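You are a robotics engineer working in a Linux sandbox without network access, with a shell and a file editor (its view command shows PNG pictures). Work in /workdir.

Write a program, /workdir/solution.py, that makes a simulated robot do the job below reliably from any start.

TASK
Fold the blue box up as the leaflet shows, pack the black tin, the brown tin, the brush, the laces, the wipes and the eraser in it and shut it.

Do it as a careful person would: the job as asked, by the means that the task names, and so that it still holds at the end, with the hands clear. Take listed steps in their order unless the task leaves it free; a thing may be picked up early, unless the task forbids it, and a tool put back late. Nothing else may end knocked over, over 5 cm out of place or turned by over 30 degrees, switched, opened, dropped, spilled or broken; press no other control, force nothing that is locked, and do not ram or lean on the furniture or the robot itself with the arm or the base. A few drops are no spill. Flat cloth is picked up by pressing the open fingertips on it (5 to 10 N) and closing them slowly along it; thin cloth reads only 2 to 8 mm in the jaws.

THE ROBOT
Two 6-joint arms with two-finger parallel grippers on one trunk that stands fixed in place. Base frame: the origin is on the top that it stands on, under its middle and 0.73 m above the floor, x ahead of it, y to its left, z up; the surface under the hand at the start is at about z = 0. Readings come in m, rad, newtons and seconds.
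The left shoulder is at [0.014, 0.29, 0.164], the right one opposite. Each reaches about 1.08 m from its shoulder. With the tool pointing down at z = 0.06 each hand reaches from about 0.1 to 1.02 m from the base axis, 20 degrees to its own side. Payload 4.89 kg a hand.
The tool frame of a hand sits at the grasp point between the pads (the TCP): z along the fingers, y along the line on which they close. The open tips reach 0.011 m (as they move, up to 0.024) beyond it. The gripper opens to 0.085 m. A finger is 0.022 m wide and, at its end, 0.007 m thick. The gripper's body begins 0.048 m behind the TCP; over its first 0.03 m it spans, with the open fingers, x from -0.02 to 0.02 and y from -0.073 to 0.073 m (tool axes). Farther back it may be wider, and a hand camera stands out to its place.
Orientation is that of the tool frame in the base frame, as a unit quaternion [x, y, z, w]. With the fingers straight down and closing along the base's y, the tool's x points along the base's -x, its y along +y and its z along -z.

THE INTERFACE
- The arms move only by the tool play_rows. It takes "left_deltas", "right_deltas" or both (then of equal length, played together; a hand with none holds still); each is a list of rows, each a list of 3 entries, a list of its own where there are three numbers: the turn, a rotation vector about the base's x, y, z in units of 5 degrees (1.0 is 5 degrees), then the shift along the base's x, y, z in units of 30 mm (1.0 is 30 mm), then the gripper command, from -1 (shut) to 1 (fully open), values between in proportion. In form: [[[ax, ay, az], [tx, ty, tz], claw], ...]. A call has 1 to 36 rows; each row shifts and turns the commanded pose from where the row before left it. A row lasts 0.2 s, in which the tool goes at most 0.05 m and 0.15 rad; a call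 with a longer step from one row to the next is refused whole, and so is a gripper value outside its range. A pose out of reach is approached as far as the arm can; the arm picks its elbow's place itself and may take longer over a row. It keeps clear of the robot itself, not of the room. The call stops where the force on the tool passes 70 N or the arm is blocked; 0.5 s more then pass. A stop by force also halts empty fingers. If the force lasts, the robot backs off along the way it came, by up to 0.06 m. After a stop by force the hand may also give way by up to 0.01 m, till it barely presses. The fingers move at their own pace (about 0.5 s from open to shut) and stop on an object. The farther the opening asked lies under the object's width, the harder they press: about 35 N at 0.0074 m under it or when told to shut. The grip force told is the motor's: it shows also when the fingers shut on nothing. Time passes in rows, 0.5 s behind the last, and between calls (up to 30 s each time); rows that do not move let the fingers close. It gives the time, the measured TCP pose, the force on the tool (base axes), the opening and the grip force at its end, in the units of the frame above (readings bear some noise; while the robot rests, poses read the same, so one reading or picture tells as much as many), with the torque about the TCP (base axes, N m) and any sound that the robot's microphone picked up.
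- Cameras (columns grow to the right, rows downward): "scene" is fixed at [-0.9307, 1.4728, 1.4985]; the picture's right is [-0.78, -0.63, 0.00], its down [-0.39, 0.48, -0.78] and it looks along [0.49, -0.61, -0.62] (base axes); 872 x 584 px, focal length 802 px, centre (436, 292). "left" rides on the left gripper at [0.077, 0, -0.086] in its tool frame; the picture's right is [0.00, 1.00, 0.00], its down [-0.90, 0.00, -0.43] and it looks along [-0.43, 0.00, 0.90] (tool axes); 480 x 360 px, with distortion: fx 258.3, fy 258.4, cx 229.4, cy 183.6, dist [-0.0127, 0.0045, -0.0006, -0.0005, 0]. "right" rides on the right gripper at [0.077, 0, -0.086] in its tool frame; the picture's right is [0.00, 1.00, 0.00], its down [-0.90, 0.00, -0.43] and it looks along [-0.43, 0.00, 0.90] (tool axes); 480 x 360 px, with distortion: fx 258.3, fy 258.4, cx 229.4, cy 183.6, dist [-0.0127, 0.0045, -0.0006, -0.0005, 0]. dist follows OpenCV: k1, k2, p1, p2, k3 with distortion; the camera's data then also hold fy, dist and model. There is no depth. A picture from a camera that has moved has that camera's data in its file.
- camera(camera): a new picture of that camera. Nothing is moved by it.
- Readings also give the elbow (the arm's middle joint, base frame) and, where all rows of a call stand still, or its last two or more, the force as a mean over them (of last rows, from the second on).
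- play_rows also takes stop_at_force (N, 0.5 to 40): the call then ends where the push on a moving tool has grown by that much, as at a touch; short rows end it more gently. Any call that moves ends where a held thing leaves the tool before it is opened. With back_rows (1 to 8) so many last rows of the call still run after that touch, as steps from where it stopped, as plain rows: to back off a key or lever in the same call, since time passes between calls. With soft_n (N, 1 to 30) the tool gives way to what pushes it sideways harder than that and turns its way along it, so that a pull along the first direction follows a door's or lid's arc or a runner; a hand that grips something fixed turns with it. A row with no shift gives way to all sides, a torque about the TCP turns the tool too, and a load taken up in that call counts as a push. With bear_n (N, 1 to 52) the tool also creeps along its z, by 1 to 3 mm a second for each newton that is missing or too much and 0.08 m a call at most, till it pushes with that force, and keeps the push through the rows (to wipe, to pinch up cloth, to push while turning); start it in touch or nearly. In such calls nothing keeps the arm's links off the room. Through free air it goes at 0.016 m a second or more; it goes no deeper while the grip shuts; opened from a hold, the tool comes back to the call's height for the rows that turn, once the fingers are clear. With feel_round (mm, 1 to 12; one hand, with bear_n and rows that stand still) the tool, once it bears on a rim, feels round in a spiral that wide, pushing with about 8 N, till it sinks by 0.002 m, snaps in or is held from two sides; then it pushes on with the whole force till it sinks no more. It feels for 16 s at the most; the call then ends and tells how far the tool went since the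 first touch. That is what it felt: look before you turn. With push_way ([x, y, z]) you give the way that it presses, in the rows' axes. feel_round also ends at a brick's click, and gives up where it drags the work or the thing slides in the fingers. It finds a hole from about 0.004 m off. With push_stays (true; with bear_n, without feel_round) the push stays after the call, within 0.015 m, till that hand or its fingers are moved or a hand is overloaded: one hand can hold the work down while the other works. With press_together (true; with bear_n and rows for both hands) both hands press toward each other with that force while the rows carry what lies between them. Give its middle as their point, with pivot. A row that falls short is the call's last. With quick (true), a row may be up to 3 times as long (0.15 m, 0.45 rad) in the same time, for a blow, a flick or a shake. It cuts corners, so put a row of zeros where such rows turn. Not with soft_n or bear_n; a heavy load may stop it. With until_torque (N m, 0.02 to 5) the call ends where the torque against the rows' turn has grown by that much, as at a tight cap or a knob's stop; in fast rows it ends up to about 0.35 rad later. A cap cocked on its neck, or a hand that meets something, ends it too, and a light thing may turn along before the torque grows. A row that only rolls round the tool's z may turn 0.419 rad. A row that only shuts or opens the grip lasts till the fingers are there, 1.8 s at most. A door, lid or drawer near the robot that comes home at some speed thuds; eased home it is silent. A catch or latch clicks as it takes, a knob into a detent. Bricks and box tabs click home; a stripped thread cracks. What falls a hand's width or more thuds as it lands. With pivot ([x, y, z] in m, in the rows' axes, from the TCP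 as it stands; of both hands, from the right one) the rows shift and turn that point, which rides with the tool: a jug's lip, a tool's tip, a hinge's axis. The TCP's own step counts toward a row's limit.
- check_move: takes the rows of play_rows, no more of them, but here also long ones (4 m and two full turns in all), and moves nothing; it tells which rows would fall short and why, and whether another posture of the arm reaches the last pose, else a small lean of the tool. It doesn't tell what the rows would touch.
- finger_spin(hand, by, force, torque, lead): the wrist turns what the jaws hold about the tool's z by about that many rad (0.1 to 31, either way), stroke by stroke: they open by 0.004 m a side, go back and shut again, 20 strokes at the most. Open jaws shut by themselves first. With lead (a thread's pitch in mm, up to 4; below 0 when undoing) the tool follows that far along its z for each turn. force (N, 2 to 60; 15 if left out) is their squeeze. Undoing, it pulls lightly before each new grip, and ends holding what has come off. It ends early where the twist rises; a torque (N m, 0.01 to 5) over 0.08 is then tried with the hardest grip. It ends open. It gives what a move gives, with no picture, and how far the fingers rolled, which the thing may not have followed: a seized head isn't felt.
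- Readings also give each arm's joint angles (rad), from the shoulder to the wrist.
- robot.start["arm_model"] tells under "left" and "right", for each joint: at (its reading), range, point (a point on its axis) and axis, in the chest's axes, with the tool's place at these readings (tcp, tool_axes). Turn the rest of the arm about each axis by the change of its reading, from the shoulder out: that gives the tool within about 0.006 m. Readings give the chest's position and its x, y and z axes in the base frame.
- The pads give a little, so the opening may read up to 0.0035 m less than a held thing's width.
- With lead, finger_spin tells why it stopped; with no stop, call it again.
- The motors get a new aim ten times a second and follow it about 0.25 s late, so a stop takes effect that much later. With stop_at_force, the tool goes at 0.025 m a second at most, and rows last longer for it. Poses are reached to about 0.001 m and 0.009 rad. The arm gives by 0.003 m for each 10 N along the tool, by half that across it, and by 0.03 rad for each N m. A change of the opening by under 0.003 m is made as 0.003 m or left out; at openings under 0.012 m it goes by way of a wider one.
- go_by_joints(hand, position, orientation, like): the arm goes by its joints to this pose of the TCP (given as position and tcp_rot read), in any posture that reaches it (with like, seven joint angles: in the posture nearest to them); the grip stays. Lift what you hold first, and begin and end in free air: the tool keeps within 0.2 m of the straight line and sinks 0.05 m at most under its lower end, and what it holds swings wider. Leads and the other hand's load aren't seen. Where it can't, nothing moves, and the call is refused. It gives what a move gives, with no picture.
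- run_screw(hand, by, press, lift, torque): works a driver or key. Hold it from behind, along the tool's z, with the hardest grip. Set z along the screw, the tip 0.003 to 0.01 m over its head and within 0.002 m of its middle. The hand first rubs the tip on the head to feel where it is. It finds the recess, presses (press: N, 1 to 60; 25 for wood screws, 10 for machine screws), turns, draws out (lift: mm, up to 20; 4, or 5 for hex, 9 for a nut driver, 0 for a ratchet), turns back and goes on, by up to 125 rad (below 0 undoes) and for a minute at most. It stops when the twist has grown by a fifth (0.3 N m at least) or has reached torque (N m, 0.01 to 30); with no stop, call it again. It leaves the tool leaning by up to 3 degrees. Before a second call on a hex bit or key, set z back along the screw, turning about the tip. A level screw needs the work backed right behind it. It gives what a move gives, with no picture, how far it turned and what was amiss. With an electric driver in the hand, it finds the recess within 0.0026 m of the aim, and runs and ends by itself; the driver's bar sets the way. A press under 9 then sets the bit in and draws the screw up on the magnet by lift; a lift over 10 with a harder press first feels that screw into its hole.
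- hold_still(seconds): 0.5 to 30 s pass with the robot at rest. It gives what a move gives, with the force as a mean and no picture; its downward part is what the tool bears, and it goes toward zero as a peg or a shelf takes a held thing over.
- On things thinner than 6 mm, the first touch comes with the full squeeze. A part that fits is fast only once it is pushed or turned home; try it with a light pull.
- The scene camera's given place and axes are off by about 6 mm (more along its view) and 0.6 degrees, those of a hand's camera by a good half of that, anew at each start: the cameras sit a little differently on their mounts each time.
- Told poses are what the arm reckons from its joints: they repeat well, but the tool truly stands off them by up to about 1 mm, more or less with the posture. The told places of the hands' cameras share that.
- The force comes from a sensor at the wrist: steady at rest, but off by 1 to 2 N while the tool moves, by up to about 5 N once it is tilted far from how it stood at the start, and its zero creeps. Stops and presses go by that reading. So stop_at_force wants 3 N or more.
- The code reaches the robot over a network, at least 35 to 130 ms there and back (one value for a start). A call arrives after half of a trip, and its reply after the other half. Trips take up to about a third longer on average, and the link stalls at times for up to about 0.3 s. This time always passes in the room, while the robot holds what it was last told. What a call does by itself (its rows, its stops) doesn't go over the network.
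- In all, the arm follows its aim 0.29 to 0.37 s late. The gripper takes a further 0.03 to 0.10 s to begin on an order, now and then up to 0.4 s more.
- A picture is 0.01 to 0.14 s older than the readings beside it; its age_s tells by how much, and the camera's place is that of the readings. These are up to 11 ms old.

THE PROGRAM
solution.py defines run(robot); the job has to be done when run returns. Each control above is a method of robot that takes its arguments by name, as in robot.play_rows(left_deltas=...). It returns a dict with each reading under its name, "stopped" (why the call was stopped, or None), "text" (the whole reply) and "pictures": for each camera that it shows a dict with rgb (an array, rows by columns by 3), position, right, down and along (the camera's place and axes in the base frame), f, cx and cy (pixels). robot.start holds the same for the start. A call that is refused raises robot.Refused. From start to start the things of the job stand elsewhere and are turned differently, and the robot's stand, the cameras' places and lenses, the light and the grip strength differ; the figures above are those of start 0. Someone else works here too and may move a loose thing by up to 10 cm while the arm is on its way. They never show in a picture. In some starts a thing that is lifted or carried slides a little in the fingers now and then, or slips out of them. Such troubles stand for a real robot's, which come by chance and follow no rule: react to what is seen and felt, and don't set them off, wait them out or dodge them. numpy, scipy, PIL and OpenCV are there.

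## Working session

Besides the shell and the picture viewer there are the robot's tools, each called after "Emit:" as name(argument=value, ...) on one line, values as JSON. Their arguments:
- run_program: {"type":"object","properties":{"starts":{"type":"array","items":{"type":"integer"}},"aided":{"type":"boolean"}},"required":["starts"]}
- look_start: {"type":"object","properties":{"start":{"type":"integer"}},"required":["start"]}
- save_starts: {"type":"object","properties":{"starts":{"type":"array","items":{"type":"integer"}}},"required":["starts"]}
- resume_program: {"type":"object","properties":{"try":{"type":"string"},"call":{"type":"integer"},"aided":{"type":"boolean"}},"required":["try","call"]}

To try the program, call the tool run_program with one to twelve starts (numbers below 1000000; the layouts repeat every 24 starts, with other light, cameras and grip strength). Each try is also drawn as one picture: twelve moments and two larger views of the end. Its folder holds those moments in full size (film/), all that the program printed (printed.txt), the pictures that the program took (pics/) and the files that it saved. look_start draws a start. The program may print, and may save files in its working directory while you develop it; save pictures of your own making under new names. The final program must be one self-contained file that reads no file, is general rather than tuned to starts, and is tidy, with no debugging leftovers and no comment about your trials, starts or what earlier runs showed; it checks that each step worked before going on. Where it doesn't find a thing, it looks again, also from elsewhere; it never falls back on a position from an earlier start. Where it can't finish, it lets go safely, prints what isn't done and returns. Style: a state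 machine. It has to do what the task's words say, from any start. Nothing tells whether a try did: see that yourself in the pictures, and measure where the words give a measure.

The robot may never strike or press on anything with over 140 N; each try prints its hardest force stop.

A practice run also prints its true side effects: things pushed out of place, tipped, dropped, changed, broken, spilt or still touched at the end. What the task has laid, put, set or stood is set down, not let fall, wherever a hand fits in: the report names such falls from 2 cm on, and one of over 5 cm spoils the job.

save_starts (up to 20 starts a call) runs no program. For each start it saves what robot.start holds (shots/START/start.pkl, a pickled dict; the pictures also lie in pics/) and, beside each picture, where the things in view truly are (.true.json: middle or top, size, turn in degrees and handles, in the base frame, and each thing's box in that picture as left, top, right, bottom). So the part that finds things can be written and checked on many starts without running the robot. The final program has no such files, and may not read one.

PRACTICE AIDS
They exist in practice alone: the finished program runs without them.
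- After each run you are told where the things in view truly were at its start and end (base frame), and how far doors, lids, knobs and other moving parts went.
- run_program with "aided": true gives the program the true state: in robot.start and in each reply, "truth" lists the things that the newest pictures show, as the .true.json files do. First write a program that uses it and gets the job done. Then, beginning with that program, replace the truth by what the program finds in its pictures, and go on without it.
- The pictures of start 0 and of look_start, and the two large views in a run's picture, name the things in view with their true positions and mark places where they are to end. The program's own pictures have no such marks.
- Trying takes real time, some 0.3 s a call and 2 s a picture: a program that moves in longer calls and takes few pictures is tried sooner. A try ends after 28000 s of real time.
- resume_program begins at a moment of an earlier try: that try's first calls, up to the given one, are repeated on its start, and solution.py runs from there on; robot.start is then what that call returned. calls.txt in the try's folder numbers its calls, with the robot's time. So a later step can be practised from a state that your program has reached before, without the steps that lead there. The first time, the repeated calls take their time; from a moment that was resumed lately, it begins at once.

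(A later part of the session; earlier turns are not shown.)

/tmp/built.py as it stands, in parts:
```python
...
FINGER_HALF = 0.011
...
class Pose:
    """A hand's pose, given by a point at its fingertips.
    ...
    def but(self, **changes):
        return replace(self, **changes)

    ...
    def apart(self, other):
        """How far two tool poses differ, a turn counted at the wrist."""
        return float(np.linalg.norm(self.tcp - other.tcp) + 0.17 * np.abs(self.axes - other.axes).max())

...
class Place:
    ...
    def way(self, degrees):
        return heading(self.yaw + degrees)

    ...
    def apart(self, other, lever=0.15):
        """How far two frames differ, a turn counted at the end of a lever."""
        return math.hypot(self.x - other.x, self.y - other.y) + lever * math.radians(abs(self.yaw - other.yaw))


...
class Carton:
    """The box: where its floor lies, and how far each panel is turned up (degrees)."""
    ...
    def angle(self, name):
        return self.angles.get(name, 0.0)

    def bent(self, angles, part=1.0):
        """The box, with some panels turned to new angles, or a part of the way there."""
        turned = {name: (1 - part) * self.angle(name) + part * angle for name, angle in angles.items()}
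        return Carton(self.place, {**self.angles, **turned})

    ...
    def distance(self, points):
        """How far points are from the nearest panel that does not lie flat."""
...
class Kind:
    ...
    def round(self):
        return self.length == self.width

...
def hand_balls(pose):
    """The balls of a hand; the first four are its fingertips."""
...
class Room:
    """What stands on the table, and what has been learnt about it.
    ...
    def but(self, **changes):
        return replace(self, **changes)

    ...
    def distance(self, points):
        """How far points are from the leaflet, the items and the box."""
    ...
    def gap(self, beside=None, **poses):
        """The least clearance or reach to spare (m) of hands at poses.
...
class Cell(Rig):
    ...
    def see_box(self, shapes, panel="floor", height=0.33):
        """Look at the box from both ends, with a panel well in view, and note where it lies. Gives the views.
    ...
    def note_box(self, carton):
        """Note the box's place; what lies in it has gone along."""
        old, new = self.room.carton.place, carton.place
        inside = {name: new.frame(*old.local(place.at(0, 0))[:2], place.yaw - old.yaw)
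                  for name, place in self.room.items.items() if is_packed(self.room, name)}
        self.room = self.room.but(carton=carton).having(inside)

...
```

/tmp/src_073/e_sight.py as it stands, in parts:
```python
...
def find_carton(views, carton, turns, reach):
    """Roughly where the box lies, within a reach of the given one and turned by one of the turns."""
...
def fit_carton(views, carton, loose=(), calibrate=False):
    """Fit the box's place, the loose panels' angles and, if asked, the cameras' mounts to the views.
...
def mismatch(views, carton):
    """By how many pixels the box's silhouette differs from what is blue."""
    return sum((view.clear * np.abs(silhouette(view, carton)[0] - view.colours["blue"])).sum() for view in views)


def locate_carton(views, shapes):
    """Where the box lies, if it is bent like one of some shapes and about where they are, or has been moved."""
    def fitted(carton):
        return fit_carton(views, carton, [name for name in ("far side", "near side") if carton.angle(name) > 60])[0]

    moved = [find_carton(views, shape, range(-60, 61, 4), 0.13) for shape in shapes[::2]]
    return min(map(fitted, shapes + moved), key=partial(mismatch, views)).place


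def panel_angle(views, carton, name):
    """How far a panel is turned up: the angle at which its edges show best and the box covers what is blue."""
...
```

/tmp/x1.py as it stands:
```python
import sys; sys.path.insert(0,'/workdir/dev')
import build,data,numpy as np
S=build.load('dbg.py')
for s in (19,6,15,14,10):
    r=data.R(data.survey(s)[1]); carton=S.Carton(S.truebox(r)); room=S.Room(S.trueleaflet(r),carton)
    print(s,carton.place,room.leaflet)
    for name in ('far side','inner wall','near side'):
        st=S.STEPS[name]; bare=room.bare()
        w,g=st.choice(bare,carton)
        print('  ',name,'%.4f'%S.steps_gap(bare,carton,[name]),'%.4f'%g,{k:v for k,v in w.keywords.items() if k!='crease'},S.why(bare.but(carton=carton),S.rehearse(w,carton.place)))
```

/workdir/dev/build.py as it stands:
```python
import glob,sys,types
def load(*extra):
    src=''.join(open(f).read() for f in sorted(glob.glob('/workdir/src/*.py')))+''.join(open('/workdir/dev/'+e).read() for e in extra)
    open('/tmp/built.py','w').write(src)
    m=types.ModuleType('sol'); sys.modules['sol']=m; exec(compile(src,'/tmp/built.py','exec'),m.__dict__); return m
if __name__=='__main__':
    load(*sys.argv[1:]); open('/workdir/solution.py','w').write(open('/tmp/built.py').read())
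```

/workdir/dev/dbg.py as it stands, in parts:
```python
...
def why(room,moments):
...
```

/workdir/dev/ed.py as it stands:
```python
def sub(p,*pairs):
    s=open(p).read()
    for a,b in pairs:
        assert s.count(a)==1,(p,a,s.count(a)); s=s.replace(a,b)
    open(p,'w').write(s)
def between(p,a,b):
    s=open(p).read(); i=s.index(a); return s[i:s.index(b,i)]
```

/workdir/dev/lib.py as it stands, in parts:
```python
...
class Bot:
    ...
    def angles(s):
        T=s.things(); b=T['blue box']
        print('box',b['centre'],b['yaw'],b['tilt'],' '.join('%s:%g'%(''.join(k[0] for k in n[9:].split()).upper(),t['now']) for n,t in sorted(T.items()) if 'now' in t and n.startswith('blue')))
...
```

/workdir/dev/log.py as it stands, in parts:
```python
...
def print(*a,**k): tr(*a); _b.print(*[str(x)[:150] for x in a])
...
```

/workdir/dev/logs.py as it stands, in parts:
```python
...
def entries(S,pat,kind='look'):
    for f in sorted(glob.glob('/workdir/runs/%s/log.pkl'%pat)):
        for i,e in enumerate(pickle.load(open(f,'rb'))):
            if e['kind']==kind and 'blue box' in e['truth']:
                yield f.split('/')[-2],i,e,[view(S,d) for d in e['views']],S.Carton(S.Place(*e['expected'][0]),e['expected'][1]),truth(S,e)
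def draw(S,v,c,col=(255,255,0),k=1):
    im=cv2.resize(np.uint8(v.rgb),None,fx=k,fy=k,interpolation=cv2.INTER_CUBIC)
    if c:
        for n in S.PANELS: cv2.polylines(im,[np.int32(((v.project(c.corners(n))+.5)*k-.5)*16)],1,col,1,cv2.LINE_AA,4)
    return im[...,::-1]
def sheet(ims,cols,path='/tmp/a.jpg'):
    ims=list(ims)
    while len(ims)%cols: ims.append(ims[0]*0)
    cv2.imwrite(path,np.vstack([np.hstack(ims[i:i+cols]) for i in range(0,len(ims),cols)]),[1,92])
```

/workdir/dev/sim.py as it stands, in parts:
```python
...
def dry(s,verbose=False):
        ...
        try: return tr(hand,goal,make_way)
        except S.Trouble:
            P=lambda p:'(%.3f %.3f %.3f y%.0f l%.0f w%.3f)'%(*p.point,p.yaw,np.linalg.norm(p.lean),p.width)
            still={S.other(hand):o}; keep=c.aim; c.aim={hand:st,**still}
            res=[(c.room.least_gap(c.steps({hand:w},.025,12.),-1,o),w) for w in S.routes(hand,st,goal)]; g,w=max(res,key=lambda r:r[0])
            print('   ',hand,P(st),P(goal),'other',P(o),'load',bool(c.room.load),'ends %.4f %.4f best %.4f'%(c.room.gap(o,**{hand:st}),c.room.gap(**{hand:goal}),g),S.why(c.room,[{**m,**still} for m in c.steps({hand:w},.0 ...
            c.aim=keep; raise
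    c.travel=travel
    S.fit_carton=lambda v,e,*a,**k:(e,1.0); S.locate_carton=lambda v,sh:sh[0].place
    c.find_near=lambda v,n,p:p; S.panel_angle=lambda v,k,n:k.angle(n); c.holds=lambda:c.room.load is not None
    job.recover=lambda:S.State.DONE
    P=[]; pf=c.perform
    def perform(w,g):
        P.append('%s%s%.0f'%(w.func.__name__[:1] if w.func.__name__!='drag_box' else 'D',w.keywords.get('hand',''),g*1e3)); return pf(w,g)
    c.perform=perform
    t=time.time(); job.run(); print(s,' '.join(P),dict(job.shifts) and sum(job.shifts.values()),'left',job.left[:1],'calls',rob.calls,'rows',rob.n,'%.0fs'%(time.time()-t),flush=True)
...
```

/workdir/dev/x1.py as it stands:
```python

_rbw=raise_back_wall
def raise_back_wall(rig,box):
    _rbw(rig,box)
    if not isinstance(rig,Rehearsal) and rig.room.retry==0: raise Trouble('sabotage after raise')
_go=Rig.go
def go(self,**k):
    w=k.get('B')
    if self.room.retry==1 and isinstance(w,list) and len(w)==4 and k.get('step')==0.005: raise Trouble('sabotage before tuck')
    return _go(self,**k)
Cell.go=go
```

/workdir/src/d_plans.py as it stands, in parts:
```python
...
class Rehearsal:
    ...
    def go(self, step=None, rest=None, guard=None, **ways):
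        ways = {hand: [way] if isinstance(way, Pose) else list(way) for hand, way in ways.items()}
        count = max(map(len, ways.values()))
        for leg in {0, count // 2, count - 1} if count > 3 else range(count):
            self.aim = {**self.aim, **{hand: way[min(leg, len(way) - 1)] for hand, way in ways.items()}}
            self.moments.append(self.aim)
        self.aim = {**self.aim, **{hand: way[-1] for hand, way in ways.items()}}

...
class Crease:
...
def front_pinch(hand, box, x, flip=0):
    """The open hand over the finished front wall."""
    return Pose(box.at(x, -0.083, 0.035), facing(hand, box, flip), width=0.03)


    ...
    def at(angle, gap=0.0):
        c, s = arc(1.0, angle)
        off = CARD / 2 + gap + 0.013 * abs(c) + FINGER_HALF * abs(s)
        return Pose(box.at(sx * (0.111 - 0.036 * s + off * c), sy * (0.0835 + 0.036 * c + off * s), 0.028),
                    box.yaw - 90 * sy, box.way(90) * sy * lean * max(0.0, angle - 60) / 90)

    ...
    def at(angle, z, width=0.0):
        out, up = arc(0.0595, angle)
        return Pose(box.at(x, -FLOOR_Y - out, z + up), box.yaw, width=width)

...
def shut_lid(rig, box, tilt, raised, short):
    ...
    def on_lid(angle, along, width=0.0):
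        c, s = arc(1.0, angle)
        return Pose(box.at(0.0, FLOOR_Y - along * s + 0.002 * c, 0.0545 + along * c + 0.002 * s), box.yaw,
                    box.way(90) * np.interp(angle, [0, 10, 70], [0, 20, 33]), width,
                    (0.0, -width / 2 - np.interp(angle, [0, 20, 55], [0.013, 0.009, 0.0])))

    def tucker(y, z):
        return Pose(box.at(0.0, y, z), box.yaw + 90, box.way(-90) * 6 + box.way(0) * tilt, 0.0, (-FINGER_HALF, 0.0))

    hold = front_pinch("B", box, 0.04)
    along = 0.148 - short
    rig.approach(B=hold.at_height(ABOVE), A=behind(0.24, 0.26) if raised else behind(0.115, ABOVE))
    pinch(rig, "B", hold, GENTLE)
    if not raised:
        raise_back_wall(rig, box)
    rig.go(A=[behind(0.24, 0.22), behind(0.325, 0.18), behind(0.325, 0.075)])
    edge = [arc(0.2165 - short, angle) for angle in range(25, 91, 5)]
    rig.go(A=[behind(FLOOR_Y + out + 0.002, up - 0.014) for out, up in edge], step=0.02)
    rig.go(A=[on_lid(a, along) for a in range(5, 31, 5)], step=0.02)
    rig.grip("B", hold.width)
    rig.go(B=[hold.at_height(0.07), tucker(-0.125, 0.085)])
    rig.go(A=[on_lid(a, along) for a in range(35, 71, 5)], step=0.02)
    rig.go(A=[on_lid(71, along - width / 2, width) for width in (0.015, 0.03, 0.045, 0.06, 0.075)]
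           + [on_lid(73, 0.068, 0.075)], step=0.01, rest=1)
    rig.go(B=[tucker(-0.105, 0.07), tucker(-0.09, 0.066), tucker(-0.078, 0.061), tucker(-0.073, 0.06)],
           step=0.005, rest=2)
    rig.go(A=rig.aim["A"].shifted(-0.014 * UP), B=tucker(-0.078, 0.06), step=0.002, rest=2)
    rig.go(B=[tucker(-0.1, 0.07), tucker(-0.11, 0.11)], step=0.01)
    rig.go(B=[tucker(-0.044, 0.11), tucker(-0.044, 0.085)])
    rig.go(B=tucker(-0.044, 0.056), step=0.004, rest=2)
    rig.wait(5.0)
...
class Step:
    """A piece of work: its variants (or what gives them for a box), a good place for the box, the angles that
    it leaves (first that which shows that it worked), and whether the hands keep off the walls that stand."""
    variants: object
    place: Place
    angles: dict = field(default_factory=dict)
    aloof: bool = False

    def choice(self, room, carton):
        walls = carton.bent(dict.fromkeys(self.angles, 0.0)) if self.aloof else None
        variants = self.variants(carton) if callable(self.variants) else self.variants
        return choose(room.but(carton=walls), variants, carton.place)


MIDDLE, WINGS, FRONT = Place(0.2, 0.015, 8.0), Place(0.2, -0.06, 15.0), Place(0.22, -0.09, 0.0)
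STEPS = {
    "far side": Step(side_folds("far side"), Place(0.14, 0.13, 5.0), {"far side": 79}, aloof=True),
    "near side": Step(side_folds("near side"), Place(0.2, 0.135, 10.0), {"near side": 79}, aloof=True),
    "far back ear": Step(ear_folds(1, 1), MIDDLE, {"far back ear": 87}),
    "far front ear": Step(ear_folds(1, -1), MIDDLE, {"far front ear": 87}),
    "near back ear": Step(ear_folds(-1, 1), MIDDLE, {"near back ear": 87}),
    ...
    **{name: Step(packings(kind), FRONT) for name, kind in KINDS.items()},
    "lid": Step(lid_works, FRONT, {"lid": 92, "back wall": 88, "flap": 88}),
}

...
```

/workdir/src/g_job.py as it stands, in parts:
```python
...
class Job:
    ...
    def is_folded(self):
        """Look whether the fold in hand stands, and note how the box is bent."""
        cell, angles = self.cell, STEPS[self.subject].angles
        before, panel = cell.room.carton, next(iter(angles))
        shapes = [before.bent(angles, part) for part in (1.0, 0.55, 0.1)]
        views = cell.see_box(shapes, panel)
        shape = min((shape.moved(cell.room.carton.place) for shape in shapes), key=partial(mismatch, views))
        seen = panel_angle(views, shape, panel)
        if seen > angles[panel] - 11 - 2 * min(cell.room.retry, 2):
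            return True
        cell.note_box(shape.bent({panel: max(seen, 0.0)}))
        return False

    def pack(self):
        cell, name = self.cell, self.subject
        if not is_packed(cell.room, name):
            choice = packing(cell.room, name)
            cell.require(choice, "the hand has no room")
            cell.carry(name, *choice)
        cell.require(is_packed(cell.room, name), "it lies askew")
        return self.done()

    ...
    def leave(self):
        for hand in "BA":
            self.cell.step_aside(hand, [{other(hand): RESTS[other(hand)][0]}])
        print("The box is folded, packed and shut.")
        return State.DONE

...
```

```bash
cd /workdir && cp -r src /tmp/src_075 && cat > /tmp/e1.py <<'EOF'
import sys; sys.path.insert(0,'/workdir/dev')
from ed import sub, between
sub('src/d_plans.py',
('''    def tucker(y, z):
        return Pose(box.at(0.0, y, z), box.yaw + 90, box.way(-90) * 6 + box.way(0) * tilt, 0.0, (-FINGER_HALF, 0.0))
''','''    def tucker(y, z, lean=6):
        return Pose(box.at(0.0, y, z), box.yaw + 90, box.way(-90) * lean + box.way(0) * tilt, 0.0, (-FINGER_HALF, 0.0))
'''),
('''    hold = front_pinch("B", box, 0.04)
    along''','''    hold, backstop = front_pinch("B", box, 0.04), tucker(-0.089, 0.03, 20)
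    along'''),
('''    rig.go(A=[on_lid(a, along) for a in range(35, 71, 5)], step=0.02)
''','''    rig.go(B=backstop, step=0.012)
    rig.go(A=[on_lid(a, along) for a in range(35, 71, 5)], step=0.02)
    rig.go(B=tucker(-0.125, 0.075), step=0.02)
'''),
('''    """A piece of work: its variants (or what gives them for a box), a good place for the box, the angles that
    it leaves (first that which shows that it worked), and whether the hands keep off the walls that stand."""
''','''    """A piece of work: its variants (or what gives them for a box), a good place for the box, the angles that
    it leaves (first that which is measured), whether the hands keep off the walls that stand, and the angles
    that it may leave when it fails."""
'''),
('''    aloof: bool = False

''','''    aloof: bool = False
    mishaps: tuple = ()

    def outcomes(self, carton):
        """The shapes that the work may leave a box in; first the one that it is to leave."""
        return [carton.bent(self.angles, part) for part in (1.0, 0.55, 0.1)] + list(map(carton.bent, self.mishaps))

'''),
('''    "lid": Step(lid_works, FRONT, {"lid": 92, "back wall": 88, "flap": 88}),
''','''    "lid": Step(lid_works, FRONT, {"lid": 92, "back wall": 88, "flap": 88},
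                mishaps=[{"back wall": wall, "lid": lid} for wall, lid in ((5, 22), (22, 50), (22, 0), (75, 70))]),
'''))
sub('src/e_sight.py',
('''def locate_carton(views, shapes):
    """Where the box lies, if it is bent like one of some shapes and about where they are, or has been moved."""
    def fitted(carton):
        return fit_carton(views, carton, [name for name in ("far side", "near side") if carton.angle(name) > 60])[0]

    moved = [find_carton(views, shape, range(-60, 61, 4), 0.13) for shape in shapes[::2]]
    return min(map(fitted, shapes + moved), key=partial(mismatch, views)).place
''','''def fit_box(views, carton):
    """As fit_carton, for a box whose side walls may lean."""
    return fit_carton(views, carton, [name for name in ("far side", "near side") if carton.angle(name) > 60])


def locate_carton(views, shapes):
    """Where the box lies, if it is bent like one of some shapes and about where they are, or has been moved."""
    moved = [find_carton(views, shape, range(-60, 61, 4), 0.13) for shape in shapes[::2]]
    return min((fit_box(views, carton)[0] for carton in shapes + moved), key=partial(mismatch, views)).place
'''))
old=between('src/g_job.py','        cell, angles = self.cell, STEPS[self.subject].angles\n','    def pack(self)')
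sub('src/g_job.py',(old,'''        cell, step = self.cell, STEPS[self.subject]
        shapes, panel = step.outcomes(cell.room.carton), next(iter(step.angles))
        views = cell.see_box(shapes, panel)
        shape = min((shape.moved(cell.room.carton.place) for shape in shapes), key=partial(mismatch, views))
        shape = shape.bent({panel: max(panel_angle(views, shape, panel), 0.0)})
        lack = max(angle - shape.angle(name) for name, angle in step.angles.items())
        if lack < 11 + 2 * min(cell.room.retry, 2) and fit_box(views, shape)[1] > 0.5:
            return True
        cell.note_box(shape)
        return False

'''))
EOF
python /tmp/e1.py; awk 'length>120' src/*.py
cat > /tmp/x7.py <<'EOF'
import sys,time; sys.path.insert(0,'/workdir/dev')
import build,logs,numpy as np
from functools import partial
S=build.load('dbg.py')
last={}; out={}
for run,i,e,views,exp,true in logs.entries(S,sys.argv[1]):
    before=last.get(run); last[run]=exp; name=e['subject']
    if name=='lid' and not before: before=exp.bent({'lid':0,'back wall':0,'flap':58})
    if not before or name not in S.STEPS or not S.STEPS[name].angles or (sys.argv[2:] and name not in sys.argv[2:]): continue
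    step=S.STEPS[name]; panel=next(iter(step.angles))
    if exp.angle(panel)!=step.angles[panel]: continue
    if name=='lid': before=before.bent({'flap':58,'lid':0,'back wall':0})
    t=time.time(); shapes=step.outcomes(before.moved(exp.place))
    place=S.locate_carton(views,shapes); mm=[S.mismatch(views,s.moved(place)) for s in shapes]
    k=int(np.argmin(mm)); sh=shapes[k].moved(place); sh=sh.bent({panel:max(0,S.panel_angle(views,sh,panel))})
    lack=max(a-sh.angle(n) for n,a in step.angles.items()); share=S.fit_box(views,sh)[1]
    if name=='lid': print(run,'k',k,'lid %.0f/%.0f BW %.0f/%.0f err %.0f lack %.0f share %.2f %.1fs'%(sh.angle('lid'),true.angle('lid'),sh.angle('back wall'),true.angle('back wall'),place.apart(true.place)*1e3,lack,share,time.time()-t),flush=True)
    else: out.setdefault(name,[]).append((lack,share))
for n,v in out.items(): v=np.array(v); print(n,len(v),'lack',np.sort(v[:,0])[-3:],'share',np.round(np.sort(v[:,1])[:3],2))
EOF
(OMP_NUM_THREADS=1 python /tmp/x7.py '07[45]_*' lid; OMP_NUM_THREADS=1 python /tmp/x7.py '072_*' ) > /tmp/o1.txt 2>&1 &
OMP_NUM_THREADS=1 python /tmp/x7.py '073_*' > /tmp/o2.txt 2>&1; wait; cat /tmp/o1.txt /tmp/o2.txt
```

```text
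074_start26 k 2 lid 0/22 BW 9/1 err 1 lack 92 share 0.81 2.5s
074_start26 k 2 lid 12/20 BW 9/9 err 1 lack 80 share 0.80 2.6s
074_start26 k 5 lid 6/33 BW 22/9 err 1 lack 86 share 0.78 2.7s
074_start26 k 3 lid 20/26 BW 5/7 err 2 lack 83 share 0.78 2.5s
074_start26 k 3 lid 24/28 BW 5/7 err 1 lack 83 share 0.80 2.6s
074_start26 k 3 lid 26/30 BW 5/7 err 2 lack 83 share 0.82 2.6s
075_start41 k 2 lid 14/-1 BW 9/23 err 2 lack 79 share 0.70 2.5s
075_start41 k 1 lid 56/43 BW 48/49 err 5 lack 40 share 0.47 2.5s
075_start41 k 1 lid 60/50 BW 48/26 err 83 lack 40 share 0.19 2.5s
075_start41 k 1 lid 60/51 BW 48/22 err 80 lack 40 share 0.19 2.5s
075_start41 k 0 lid 0/51 BW 88/22 err 76 lack 92 share 0.45 2.4s
075_start41 k 1 lid 44/51 BW 48/21 err 78 lack 48 share 0.20 2.5s
075_start41 k 1 lid 44/51 BW 48/21 err 76 lack 48 share 0.38 2.7s
072_start0 k 0 lid 112/93 BW 88/88 err 3 lack 0 share 0.93 2.8s
072_start1 k 0 lid 112/93 BW 88/88 err 2 lack 0 share 0.91 2.4s
072_start11 k 0 lid 88/93 BW 88/88 err 2 lack 4 share 0.94 2.5s
072_start13 k 0 lid 88/93 BW 88/88 err 2 lack 4 share 0.93 2.6s
072_start14 k 0 lid 112/93 BW 88/88 err 2 lack 0 share 0.93 2.8s
072_start16 k 0 lid 110/93 BW 88/88 err 1 lack 0 share 0.94 3.2s
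072_start18 k 0 lid 110/93 BW 88/88 err 1 lack 0 share 0.93 2.9s
072_start21 k 0 lid 112/93 BW 88/88 err 3 lack 0 share 0.93 3.2s
072_start5 k 0 lid 112/93 BW 88/88 err 4 lack 0 share 0.77 2.7s
072_start7 k 0 lid 88/93 BW 88/88 err 2 lack 4 share 0.91 2.8s
072_start8 k 0 lid 110/93 BW 88/88 err 1 lack 0 share 0.90 2.8s
near side 12 lack [-3. -1. -1.] share [0.92 0.96 0.96]
far back ear 12 lack [1. 1. 1.] share [0.85 0.88 0.9 ]
far front ear 12 lack [1. 3. 3.] share [0.85 0.89 0.89]
near back ear 17 lack [87. 87. 87.] share [0.83 0.83 0.85]
near front ear 11 lack [-1. -1.  1.] share [0.81 0.82 0.85]
inner wall 11 lack [0. 0. 0.] share [0.75 0.78 0.79]
front wall 11 lack [0. 0. 0.] share [0.77 0.79 0.8 ]
tabs 11 lack [0. 0. 0.] share [0.77 0.84 0.84]
far wing 11 lack [-5. -3. -3.] share [0.83 0.88 0.89]
near wing 11 lack [-5. -5. -3.] share [0.82 0.83 0.87]
flap 11 lack [-2. -2. -2.] share [0.74 0.77 0.8 ]
far side 4 lack [-3. -3. -1.] share [0.97 1.   1.  ]
073_start12 k 0 lid 112/93 BW 88/88 err 3 lack 0 share 0.92 2.4s
073_start24 k 0 lid 110/93 BW 88/88 err 2 lack 0 share 0.92 2.6s
073_start26 k 2 lid 0/22 BW 9/1 err 1 lack 92 share 0.81 3.3s
073_start30 k 0 lid 112/93 BW 88/88 err 2 lack 0 share 0.94 2.6s
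073_start33 k 0 lid 110/93 BW 88/88 err 2 lack 0 share 0.92 2.5s
073_start38 k 0 lid 88/93 BW 88/88 err 2 lack 4 share 0.87 2.5s
073_start39 k 0 lid 112/93 BW 88/88 err 2 lack 0 share 0.89 2.4s
073_start41 k 0 lid 110/93 BW 88/88 err 2 lack 0 share 0.90 2.9s
073_start43 k 0 lid 110/93 BW 88/88 err 2 lack 0 share 0.83 3.0s
073_start44 k 0 lid 110/93 BW 88/88 err 2 lack 0 share 0.90 3.6s
073_start46 k 0 lid 112/93 BW 88/88 err 1 lack 0 share 0.92 2.8s
073_start47 k 0 lid 112/93 BW 88/88 err 3 lack 0 share 0.93 2.9s
near side 12 lack [-3. -3. -3.] share [0.9  0.93 0.97]
far back ear 12 lack [1. 1. 1.] share [0.85 0.91 0.92]
far front ear 12 lack [1. 3. 3.] share [0.79 0.87 0.92]
near back ear 12 lack [-1. -1. -1.] share [0.8  0.86 0.86]
near front ear 12 lack [1. 1. 1.] share [0.83 0.83 0.85]
inner wall 10 lack [0. 0. 0.] share [0.79 0.83 0.83]
front wall 12 lack [0. 0. 0.] share [0.64 0.75 0.77]
tabs 12 lack [0. 0. 0.] share [0.81 0.85 0.87]
far wing 12 lack [-5. -5. -5.] share [0.86 0.88 0.89]
near wing 12 lack [-5. -5. -5.] share [0.82 0.88 0.89]
flap 12 lack [-2. -2. -2.] share [0.78 0.82 0.82]
far side 9 lack [-3. -1. -1.] share [0.98 0.99 0.99]
```

```bash
cd /workdir && cat > /tmp/x8.py <<'EOF'
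import sys,time; sys.path.insert(0,'/workdir/dev')
import build,logs,numpy as np
S=build.load('dbg.py')
E=[x for x in logs.entries(S,'075_*')]
run,i,e,views,exp,true=E[4]
print(exp.place,true.place,true.angles)
shapes=S.STEPS['lid'].outcomes(exp.bent({'flap':58,'lid':0,'back wall':0}))
for s in shapes:
    m=S.find_carton(views,s,range(-60,61,4),.13); f,sh=S.fit_box(views,m)
    print(s.angle('back wall'),s.angle('lid'),m.place,f.place,'%.2f'%sh,S.mismatch(views,f),S.mismatch(views,s.moved(true.place)))
print(S.mismatch(views,true))
place=S.locate_carton(views,shapes)
logs.sheet([logs.draw(S,v,c) for c in (true,shapes[1].moved(place)) for v in views],2)
EOF
python /tmp/x8.py
```

```text
Place(x=0.21675635105311516, y=-0.09094494441860874, yaw=-0.08927322585141428) Place(x=0.223, y=-0.196, yaw=1.0) {'front wall': 89.5, 'wall top': 85.3, 'inner wall': 93.9, 'back wall': 26.3, 'lid': 50.2, 'flap': 60.8, 'far side': 89.3, 'far wing': 92.4, 'far front ear': 89.6, 'far back ear': 86.4, 'near side': 89.2, 'near wing': 92.0, 'near front ear': 89.6, 'near back ear': 88.3}
88.0 92.0 Place(x=np.float64(0.22475635105311564), y=np.float64(-0.11894494441860826), yaw=-4.089273225851414) Place(x=np.float64(0.2183072347751479), y=np.float64(-0.11439449247957091), yaw=np.float64(1.4077604667685357)) 0.15 53787.984 62627.633
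48.400000000000006 50.6 Place(x=np.float64(0.22475635105311564), y=np.float64(-0.19694494441860833), yaw=3.9107267741485856) Place(x=np.float64(0.2197720088066663), y=np.float64(-0.19365596162836113), yaw=np.float64(1.372257503206519)) 0.17 67579.69 69707.97
8.8 9.200000000000001 Place(x=np.float64(0.08675635105311552), y=np.float64(-0.22094494441860835), yaw=-60.089273225851414) Place(x=np.float64(0.09882360114443507), y=np.float64(-0.20870394246454882), yaw=np.float64(-59.60565417605957)) 0.09 74847.17 84522.03
5.0 22.0 Place(x=np.float64(0.34475635105311575), y=np.float64(-0.22094494441860835), yaw=51.910726774148586) Place(x=np.float64(0.3451978435635731), y=np.float64(-0.2107706436394196), yaw=np.float64(55.38303504146951)) 0.09 70420.555 83685.7
22.0 50.0 Place(x=np.float64(0.08675635105311552), y=np.float64(-0.22094494441860835), yaw=-32.089273225851414) Place(x=np.float64(0.08154033237206194), y=np.float64(-0.209081465413918), yaw=np.float64(-33.020267269477195)) 0.07 71752.53 38284.434
22.0 0.0 Place(x=np.float64(0.34475635105311575), y=np.float64(-0.22094494441860835), yaw=47.910726774148586) Place(x=np.float64(0.34741780410718753), y=np.float64(-0.20774416674437385), yaw=np.float64(55.01279891305152)) 0.08 71434.9 87170.14
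75.0 70.0 Place(x=np.float64(0.22475635105311564), y=np.float64(-0.07694494441860822), yaw=35.910726774148586) Place(x=np.float64(0.22124600888940255), y=np.float64(-0.07744194227103968), yaw=np.float64(38.133273869586)) 0.05 56114.48 64380.49
28910.492
```

View /tmp/a.jpg

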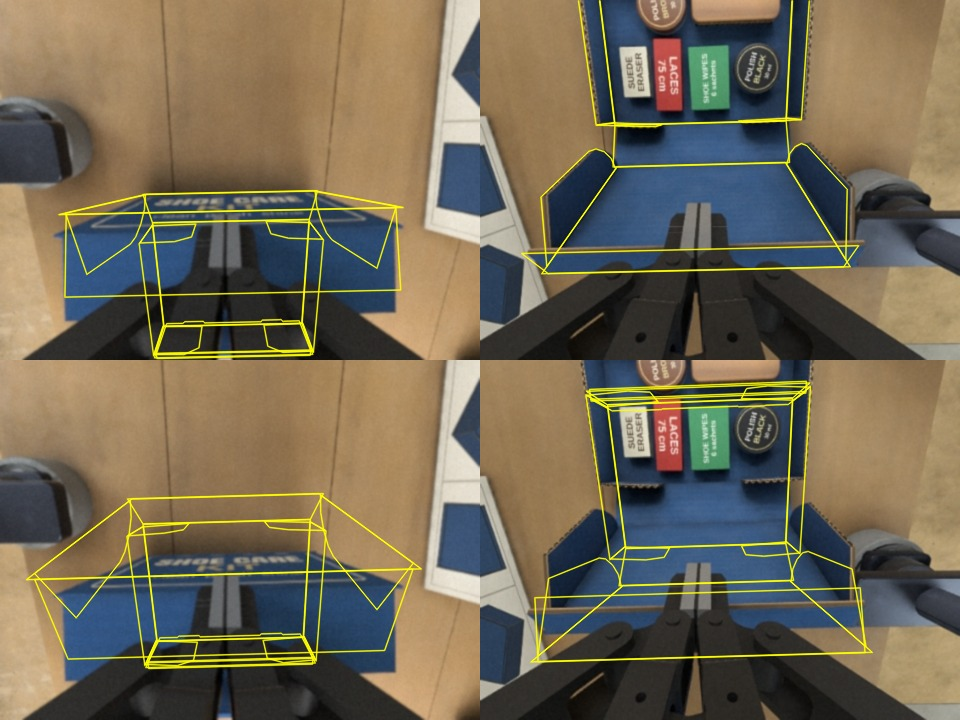

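```bash
cd /workdir && python - <<'EOF'
import sys; sys.path.insert(0,'dev')
from ed import sub
sub('dev/sim.py',("S.locate_carton=lambda v,sh:sh[0].place","S.locate_carton=lambda v,sh:sh[0].place; S.mismatch=lambda v,c:0"))
EOF
python dev/resume.py 073_start41 637 && python dev/build.py dbg.py log.py cfg.py x1.py
(OMP_NUM_THREADS=1 python dev/sim.py "range(0,12)" > /tmp/s1.txt 2>&1 &) ; (OMP_NUM_THREADS=1 python dev/sim.py "range(12,24)" > /tmp/s2.txt 2>&1 &) ; sleep 60; cat /tmp/s1.txt /tmp/s2.txt
```

```text
The box is folded, packed and shut.
0 fB18 DA50 fA16 DB63 f28 f31 f20 f13 fB27 r24 l11 DB67 fB10 fA17 DB67 fA14 s18 5 left [] calls 445 rows 3479 36s
The box is folded, packed and shut.
1 fB27 fA24 DB63 f28 f31 f20 f13 fB23 r24 l11 DB67 fB10 fA17 DB34 fA14 s18 2 left [] calls 402 rows 3158 18s
The box is folded, packed and shut.
12 fB16 DB15 fA16 DB63 f28 f31 f20 f13 fB24 r24 l11 DB67 fB10 fA17 DB48 fA14 s18 5 left [] calls 445 rows 3550 26s
The box is folded, packed and shut.
13 fB22 DA38 fA16 DB42 f28 f31 f20 f13 fB27 r24 l11 DB50 fB10 fA17 DB40 fA14 s18 5 left [] calls 443 rows 3544 28s
```

Emit:
resume_program(try="073_start41", call=637, aided=true)

```text
start 41: the program ran to its end; ended at 1408 s after 145 calls; force stops 0; side effects: none; picture: runs/076_start41/film.png
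truly, at the start (base frame, m): blue box middle [0.169, 0.181, 0.002], turned 12.0 degrees; black tin middle [0.013, -0.116, 0.011], turned -105.0 degrees; blue box inside top [0.168, 0.183, 0.003], turned 12.0 degrees; brown tin middle [0.187, -0.377, 0.011], turned -171.0 degrees; brush middle [0.122, -0.193, 0.012], turned 174.0 degrees; laces middle [0.146, -0.29, 0.009], turned 12.0 degrees; wipes middle [0.295, -0.131, 0.01], turned 137.0 degrees; eraser middle [0.418, -0.186, 0.009], turned -140.0 degrees; leaflet middle [0.56, 0.1, 0.133], turned -84.0 degrees; blue box right front ear middle [0.323, 0.1, 0.002], turned to -0.0 degrees (shut 90.0, open 0.0); leaflet middle [0.644, -0.88, 0.133], turned -90.0 degrees; blue box inner wall middle [0.206, 0.013, 0.002], turned to -0.0 degrees (shut 90.0, open 0.0); blue box wall top middle [0.199, 0.041, 0.002], turned to -0.0 degrees (shut 90.0, open 0.0); blue box front wall middle [0.193, 0.071, 0.002], turned to -0.0 degrees (shut 90.0, open 0.0); blue box right side middle [0.299, 0.21, 0.002], turned to 0.0 degrees (shut 90.0, open 0.0)
truly, at the end (base frame, m): blue box middle [0.212, -0.048, 0.002], turned 6.0 degrees; black tin middle [0.147, -0.027, 0.014], turned -99.0 degrees; blue box inside top [0.212, -0.046, 0.003], turned 6.0 degrees; brown tin middle [0.254, -0.082, 0.014], turned -75.0 degrees; brush middle [0.177, -0.087, 0.015], turned -174.0 degrees; laces middle [0.244, -0.011, 0.012], turned 95.0 degrees; wipes middle [0.198, -0.012, 0.013], turned -83.0 degrees; eraser middle [0.282, -0.012, 0.012], turned -84.0 degrees; blue box lid flap middle [0.196, 0.103, 0.216], turned to 16.3 degrees (shut 90.0, open 0.0); blue box lid middle [0.197, 0.093, 0.113], turned to 45.1 degrees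 (shut 90.0, open 0.0); blue box left lid wing middle [0.098, 0.063, 0.12], turned to 92.3 degrees (shut 90.0, open 0.0); blue box right lid wing middle [0.299, 0.084, 0.12], turned to 93.0 degrees (shut 90.0, open 0.0); blue box left back ear middle [0.126, 0.027, 0.028], turned to 88.2 degrees (shut 90.0, open 0.0); blue box back wall middle [0.2, 0.06, 0.017], turned to 36.1 degrees (shut 90.0, open 0.0); blue box right back ear middle [0.28, 0.045, 0.028], turned to 86.4 degrees (shut 90.0, open 0.0); blue box left side middle [0.106, -0.059, 0.028], turned to 89.2 degrees (shut 90.0, open 0.0)
truly, parts that move: blue box right front ear turns from 90 (shut) to 0 (open) degrees: -0 at the start, -0 to 89.6 on the way, 89.6 at the end; blue box inner wall turns from 90 (shut) to 0 (open) degrees: -0 at the start, -0 to 92 on the way, 92 at the end; blue box wall top turns from 90 (shut) to 0 (open) degrees: -0 at the start, -0 to 91.9 on the way, 87.2 at the end; blue box front wall turns from 90 (shut) to 0 (open) degrees: -0 at the start, -0 to 90.5 on the way, 89.5 at the end; blue box right side turns from 90 (shut) to 0 (open) degrees: 0 at the start, 0 to 89.5 on the way, 89.3 at the end; blue box right back ear turns from 90 (shut) to 0 (open) degrees: 85.9 at the start, 85.9 to 89.4 on the way, 86.4 at the end; blue box back wall turns from 90 (shut) to 0 (open) degrees: 0 at the start, 0 to 90.5 on the way, 36.1 at the end; blue box left back ear turns from 90 (shut) to 0 (open) degrees: 87.9 at the start, 87.9 to 89.4 on the way, 88.2 at the end
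fold (lid): sabotage after raise
fold (lid): sabotage before tuck
slide (lid): the hands are in each other's way
slide (lid): the hands are in each other's way
slide (lid): the hands are in each other's way
slide (lid): the hands are in each other's way
slide (lid): the hands are in each other's way
Not done: lid
```

```bash
cd /workdir && cat runs/076_start41/trace.txt | cut -c1-200 | awk '/705 shut/,0' | grep -v "travel\|let_go_al  $" | head -70; cat /tmp/s1.txt /tmp/s2.txt | grep -v "^The box"
```

```text
   705 shut_lid 12 A(219 234 75.0 y-0 l12 w0) d(0.4 0.3 0.8) F(-0 1 2) w0.0 
   706 shut_lid 16 A(218 -3 202.5 y-0 l12 w0) d(0.7 0.5 -0.3) F(-0 1 1) w0.0 LID:9 
   707 shut_lid 8 A(217 -77 183.7 y-0 l24 w0) d(0.5 0.7 -0.1) F(1 2 2) w0.0 LID:28 
   708 shut_lid 3 B(257 -174 35.0 y-0 l0 w30) d(-0.1 0.3 -0.9) F(0 0 0) w30.0 WT:87 
   709 shut_lid 14 B(216 -216 85.0 y90 l13 w0) d(0.2 0.2 -0.6) F(1 0 -0) w0.0 BW:90 
   710 shut_lid 6 B(217 -180 30.0 y90 l23 w0) d(0.6 0.2 -0.3) F(0 -0 0) w0.0 
   711 shut_lid 8 A(217 -143 107.0 y-0 l33 w0) d(-0.2 0.7 0.2) F(1 1 3) w0.0 LID:71 FLAP:10 box 211 -80 2 
   712 shut_lid 3 B(216 -216 75.0 y90 l13 w0) d(0.4 0.1 0.2) F(0 1 0) w0.0 
   713 shut_lid 16 A(217 -69 76.3 y-0 l33 w75) d(0.2 0.8 1.1) F(1 -1 6) w79.2 RBE:89 BW:87 LBE:89 LID:90 FLAP:11 box 211 -66 2 
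fold (lid): sabotage before tuck
[713 t1294] recover lid
   714 let_go_al  A*(217 -69 76.3 y-0 l33 w75) d(0.2 0.9 1.1) F(1 -1 6) w79.2 
   715 let_go_al 3 A(217 -66 80.4 y-0 l33 w85) d(-0.1 -0.8 3.5) F(-0 -3 13) w81.5 
   716 let_go_al 5 A(217 -50 140.0 y-0 l33 w85) d(-0.5 0.6 -1.4) F(2 1 2) w85.1 BW:82 LID:58 box 212 -48 2 
   717 let_go_al 5 B(223 -219 140.0 y90 l13 w0) d(-0.2 -0.5 -0.5) F(0 -0 -1) w0.0 
    look 231,-37,13.8 err(19.1 11.3 7.8) | 6.0 0 BW:61.3 FW:89.5 IW:92 LBE:89 LW:92.3 LS:89.3 LID:45.1 FLAP:16.3 RBE:87.6 RFE:89.6 RW:93 RS:89.3 WT:87.2
    angle lid 66.0
    look 207,63,38.2 err(-5.2 110.6 32.2) | 6.0 0 BW:61.3 FW:89.5 IW:92 LBE:88.2 LW:92.3 LS:89.3 LID:45.1 FLAP:16.3 RBE:86.4 RFE:89.6 RW:93 RS:89.3 WT:87.2
[737 t1329] plan lid
[737 t1329] slide lid
slide (lid): the hands are in each other's way
[737 t1329] recover lid
    look 205,55,40.9 err(-7.0 103.0 34.9) | 6.0 0 BW:36.1 FW:89.5 IW:92 LBE:88.2 LFE:89.6 LW:92.3 LS:89.2 LID:45.1 FLAP:16.3 RBE:86.4 RFE:89.6 RW:93 RS:89.3 WT:87.2
[748 t1346] plan lid
[748 t1346] slide lid
slide (lid): the hands are in each other's way
[748 t1346] recover lid
    look 205,53,45.0 err(-6.8 101.4 39.0) | 6.0 0 BW:36.1 FW:89.5 IW:92 LBE:88.2 LFE:89.6 LW:92.3 LS:89.2 LID:45.1 FLAP:16.3 RBE:86.4 RFE:89.6 RW:93 RS:89.3 WT:87.2
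[759 t1365] plan lid
[759 t1365] slide lid
slide (lid): the hands are in each other's way
[759 t1365] recover lid
    look 209,48,46.3 err(-2.9 95.5 40.3) | 6.0 0 BW:36.1 FW:89.5 IW:92 LBE:88.2 LFE:89.6 LW:92.3 LS:89.2 LID:45.1 FLAP:16.3 RBE:86.4 RFE:89.6 RW:93 RS:89.3 WT:87.2
[770 t1384] plan lid
[770 t1384] slide lid
slide (lid): the hands are in each other's way
[772 t1389] recover lid
    look 203,-32,96.2 err(-8.6 16.3 90.2) | 6.0 0 BW:36.1 FW:89.5 IW:92 LBE:88.2 LFE:89.6 LW:92.3 LS:89.2 LID:45.1 FLAP:16.3 RBE:86.4 RFE:89.6 RW:93 RS:89.3 WT:87.2
[781 t1402] plan lid
[781 t1402] slide lid
slide (lid): the hands are in each other's way
[781 t1402] give_up lid
Not done: lid
0 fB18 DA50 fA16 DB63 f28 f31 f20 f13 fB27 r24 l11 DB67 fB10 fA17 DB67 fA14 s18 5 left [] calls 445 rows 3479 36s
1 fB27 fA24 DB63 f28 f31 f20 f13 fB23 r24 l11 DB67 fB10 fA17 DB34 fA14 s18 2 left [] calls 402 rows 3158 18s
2 fB17 DB31 fB24 DB21 fA16 DB21 f28 f28 f20 f13 r24 l11 DB33 fB10 fA17 DB63 fA14 s18 5 left [] calls 457 rows 3619 39s
3 fB17 DB21 fA16 DB13 f28 f18 f20 f13 fB27 r24 l11 DB29 fB10 fA17 DB67 fA14 s18 5 left [] calls 444 rows 3501 33s
4 fB13 DA38 fA16 DB44 f28 f31 f20 f13 fB27 r24 l11 DB67 fB10 fA17 DB67 fA14 s18 5 left [] calls 444 rows 3507 30s
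5 fB27 DB43 fA16 DB63 f28 f31 f20 f13 fB27 r24 l11 DB67 fB10 fA17 DB63 fA14 s18 4 left [] calls 434 rows 3431 23s
6 n10 fB9 DB17 fA16 DB17 f25 f28 f20 f13 fB27 r24 l11 DB39 fB10 fA17 DB67 fA14 s18 7 left [] calls 459 rows 3545 35s
7 fB12 DA41 fA16 DB50 f28 f31 f20 f13 fB24 r24 l11 DB67 fB10 fA17 DB67 fA14 s18 4 left [] calls 435 rows 3431 36s
8 fB12 DB17 fA16 DB63 f28 f31 f20 f13 fB27 r24 l11 DB67 fB10 fA17 DB67 fA14 s18 6 left [] calls 454 rows 3588 28s
9 fB20 DB32 fA16 DB63 f28 f31 f20 f13 fB27 r24 l11 DB67 fB10 fA17 DB67 fA14 s18 4 left [] calls 434 rows 3427 32s
10 fB14 DB30 fB11 DB60 fA16 DB60 f28 f20 f20 f13 r24 l11 DB67 fB10 fA17 DB28 fA14 s18 5 left [] calls 456 rows 3608 26s
11 fB22 fA17 DB53 f28 f31 f20 f13 fB27 r24 l11 DB67 fB10 fA17 DB67 fA14 s18 4 left [] calls 424 rows 3351 19s
12 fB16 DB15 fA16 DB63 f28 f31 f20 f13 fB24 r24 l11 DB67 fB10 fA17 DB48 fA14 s18 5 left [] calls 445 rows 3550 26s
13 fB22 DA38 fA16 DB42 f28 f31 f20 f13 fB27 r24 l11 DB50 fB10 fA17 DB40 fA14 s18 5 left [] calls 443 rows 3544 28s
14 fB11 DA37 fA16 DB37 f28 f31 f20 f13 fB27 r24 l11 DB67 fB10 fA17 DB67 fA14 s18 4 left [] calls 437 rows 3504 26s
15 n10 fB11 DB31 fB22 DB38 fA16 DB38 f28 f31 f20 f13 r24 l11 DB52 fB10 fA17 DB67 fA14 s18 6 left [] calls 464 rows 3731 33s
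16 fB22 DB44 fA16 DB44 f28 f31 f20 f13 fB27 r24 l11 DB54 fB10 fA17 DB55 fA14 s18 4 left [] calls 436 rows 3426 36s
17 fB23 DB50 fA16 DB63 f28 f27 f20 f13 fB27 r24 l11 DB61 fB10 fA17 DB34 fA14 s18 4 left [] calls 434 rows 3400 27s
18 n10 fA19 fB17 DB63 f28 f31 f20 f13 fB27 r24 l11 DB67 fB10 fA17 DB67 fA14 s18 4 left [] calls 415 rows 3250 20s
19 n10 fB8 DB31 fB24 DB57 fA16 DB47 f28 f31 f20 f13 r24 l11 DB55 fB10 fA17 DB67 fA14 s18 7 left [] calls 472 rows 3827 34s
20 fB14 DB28 fB27 DB63 fA16 DB63 f28 f31 f20 f13 r24 l11 DB67 fB10 fA17 DB67 fA14 s18 6 left [] calls 467 rows 3643 36s
21 fB27 DB58 fA16 DB63 f28 f31 f20 f13 fB27 r24 l11 DB67 fB10 fA17 DB67 fA14 s18 3 left [] calls 424 rows 3381 27s
22 fB17 DB30 fA16 DB27 f20 f20 f20 f13 fB27 r24 l10 DB37 fB10 fA17 DB38 fA14 s18 3 left [] calls 423 rows 3287 26s
23 fB20 DA44 fA16 DB63 f28 f31 f20 f13 fB27 r24 l11 DB67 fB10 fA17 DB62 fA14 s18 4 left [] calls 437 rows 3494 27s
```

```bash
cd /workdir && cat > /tmp/x9.py <<'EOF'
import sys; sys.path.insert(0,'/workdir/dev')
import build,logs,numpy as np
S=build.load('dbg.py')
box=S.FRONT
base=S.Carton(box)
for n,s in S.STEPS.items():
    if n!='lid': base=base.bent(s.angles)
for tilt in (0,6,12):
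  for lean in (20,28,34,40):
    p=S.Pose(box.at(0.,-.089,.03),box.yaw+90,box.way(-90)*lean+box.way(0)*tilt,0.,(-S.FINGER_HALF,0.))
    b=S.hand_balls(p)[4:]; b=b[b[:,2]>.058]
    g=[min((base.bent({'back wall':90,'lid':a,'flap':f}).distance(b[:,:3])-b[:,3]).min() for a in range(30,73,3)) for f in(58,45)]
    print(tilt,lean,'flap gap',np.round(g,3),'room %.3f'%S.Room().gap(B=p),S.why(S.Room(),[{'B':p}]))
sh=[]
for run,i,e,views,exp,true in logs.entries(S,'073_start[34]*','glance'):
    sh.append((round(S.fit_box(views,exp)[1],2),e['subject']))
print(len(sh),sorted(sh)[:25])
EOF
python /tmp/x9.py
```

```text
0 20 flap gap [-0.002 -0.005] room -0.022 (-0.0224, 'B', 'guard', 0, 1)
0 28 flap gap [0.005 0.004] room -0.039 (-0.0388, 'B', 'guard', 0, 1)
0 34 flap gap [0.01  0.009] room -0.045 (-0.045, 'B', 'guard', 0, 1)
0 40 flap gap [0.015 0.015] room -0.051 (-0.0512, 'B', 'guard', 0, 1)
6 20 flap gap [-0.002 -0.006] room 0.001 (0.0006, 'B', 'guard', 0, 1)
6 28 flap gap [0.005 0.003] room -0.018 (-0.0178, 'B', 'guard', 0, 1)
6 34 flap gap [0.01  0.009] room -0.028 (-0.0277, 'B', 'guard', 0, 1)
6 40 flap gap [0.015 0.015] room -0.035 (-0.0351, 'B', 'guard', 0, 1)
12 20 flap gap [-0.002 -0.007] room 0.024 (0.0239, 'B', 'guard', 0, 1)
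12 28 flap gap [0.005 0.003] room 0.005 (0.0051, 'B', 'guard', 0, 1)
12 34 flap gap [0.01  0.009] room -0.006 (-0.0061, 'B', 'guard', 0, 1)
12 40 flap gap [0.015 0.014] room -0.015 (-0.0151, 'B', 'guard', 0, 1)
157 [(np.float64(0.47), 'near side'), (np.float64(0.64), 'tabs'), (np.float64(0.65), 'near side'), (np.float64(0.66), 'flap'), (np.float64(0.66), 'tabs'), (np.float64(0.66), 'tabs'), (np.float64(0.66), 'tabs'), (np.float64(0.68), 'far side'), (np.float64(0.68), 'near side'), (np.float64(0.68), 'near side'), (np.float64(0.7), 'flap'), (np.float64(0.7), 'flap'), (np.float64(0.7), 'flap'), (np.float64(0.7), 'flap'), (np.float64(0.7), 'front wall'), (np.float64(0.7), 'near side'), (np.float64(0.71), 'front wall'), (np.float64(0.71), 'front wall'), (np.float64(0.71), 'lid'), (np.float64(0.72), 'flap'), (np.float64(0.72), 'front wall'), (np.float64(0.73), 'near side'), (np.float64(0.73), 'tabs'), (np.float64(0.74), 'far wing'), (np.float64(0.74), 'front wall')]
```

```bash
cd /workdir && cat > /tmp/x9.py <<'EOF'
import sys,itertools; sys.path.insert(0,'/workdir/dev')
import build,logs,numpy as np
S=build.load('dbg.py')
box=S.FRONT
base=S.Carton(box)
for n,s in S.STEPS.items():
    if n!='lid': base=base.bent(s.angles)
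C=[base.bent({'back wall':90,'lid':a,'flap':f}) for a in range(30,73,4) for f in (58,45)]
res=[]
for x,tilt,lean,yaw,z in itertools.product((0,.02),(12,20,28,36),(20,28,36,44),(90,110,130),(.03,.018)):
    p=S.Pose(box.at(x,-.089,z),box.yaw+yaw,box.way(-90)*lean+box.way(0)*tilt,0.,(-S.FINGER_HALF,0.))
    b=S.hand_balls(p)[4:]; b=b[b[:,2]>.058]
    g=min((c.distance(b[:,:3])-b[:,3]).min() for c in C); r=S.Room().gap(B=p)
    res.append((round(min(g,r),3),round(g,3),round(r,3),x,tilt,lean,yaw,z))
for r in sorted(res)[::-1][:25]: print(*r)
EOF
python /tmp/x9.py
```

```text
0.021 0.023 0.021 0.02 20 44 90 0.03
0.015 0.015 0.038 0.02 20 36 90 0.03
0.015 0.015 0.022 0 20 36 90 0.03
0.015 0.015 0.019 0.02 20 44 110 0.03
0.014 0.022 0.014 0.02 28 44 90 0.03
0.014 0.022 0.014 0 28 44 90 0.03
0.013 0.015 0.013 0 20 44 110 0.03
0.013 0.013 0.029 0.02 20 36 90 0.018
0.013 0.013 0.014 0 20 36 90 0.018
0.012 0.012 0.033 0.02 28 36 90 0.03
0.012 0.012 0.033 0 28 36 90 0.03
0.011 0.023 0.011 0 20 44 90 0.03
0.011 0.011 0.021 0.02 28 36 90 0.018
0.011 0.011 0.021 0 28 36 90 0.018
0.011 0.011 0.015 0.02 28 36 110 0.018
0.011 0.011 0.015 0 28 36 110 0.018
0.01 0.01 0.026 0.02 20 36 110 0.018
0.01 0.01 0.024 0.02 36 36 90 0.03
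0.01 0.01 0.024 0 36 36 90 0.03
0.01 0.01 0.017 0 20 36 110 0.018
0.009 0.024 0.009 0.02 20 44 90 0.018
0.009 0.016 0.009 0.02 28 44 110 0.03
0.009 0.016 0.009 0 28 44 110 0.03
0.009 0.009 0.014 0.02 36 36 110 0.03
0.009 0.009 0.014 0 36 36 110 0.03
```

```bash
cd /workdir && cat > /tmp/e2.py <<'EOF'
import sys; sys.path.insert(0,'/workdir/dev')
from ed import sub, between
sub('src/d_plans.py',
('''    def tucker(y, z, lean=6):
        return Pose(box.at(0.0, y, z), box.yaw + 90, box.way(-90) * lean + box.way(0) * tilt, 0.0, (-FINGER_HALF, 0.0))
''','''    def tucker(y, z):
        return Pose(box.at(0.0, y, z), box.yaw + 90, box.way(-90) * 6 + box.way(0) * tilt, 0.0, (-FINGER_HALF, 0.0))
'''),
('''    hold, backstop = front_pinch("B", box, 0.04), tucker(-0.089, 0.03, 20)
    along = 0.148 - short
''','''    hold, along = front_pinch("B", box, 0.04), 0.148 - short
    backstop = tucker(0, 0).but(point=box.at(0.01, -0.0895, 0.03), lean=box.way(-90) * 39 + box.way(0) * 20)
'''))
sub('src/e_sight.py',
('''    moved = [find_carton(views, shape, range(-60, 61, 4), 0.13) for shape in shapes[::2]]
    return min((fit_box(views, carton)[0] for carton in shapes + moved), key=partial(mismatch, views)).place
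''','''    moved = [fit_box(views, find_carton(views, shape, range(-60, 61, 4), 0.13)) for shape in shapes[::2]]
    fits = [fit_box(views, shape)[0] for shape in shapes] + [carton for carton, share in moved if share > 0.4]
    return min(fits, key=partial(mismatch, views)).place
'''))
EOF
python /tmp/e2.py; awk 'length>120' src/*.py; python dev/build.py dbg.py log.py cfg.py x1.py; OMP_NUM_THREADS=1 python dev/sim.py "[12,21]"
```

```text
The box is folded, packed and shut.
12 fB16 DB15 fA16 DB63 f28 f31 f20 f13 fB27 r24 l11 DB67 fB10 fA17 DB38 fA14 s18 6 left [] calls 455 rows 3618 17s
park (black tin): there is no way to set it aside
21 n10 n10 n10 n10 n10 n10 n10 n10 n10 n10 n10 n10 n10 n10 n10 n10 n10 n10 n10 n10 n10 n10 n10 n10 n10 n10 n10 n10 31 left ['far side'] calls 189 rows 1829 198s
```

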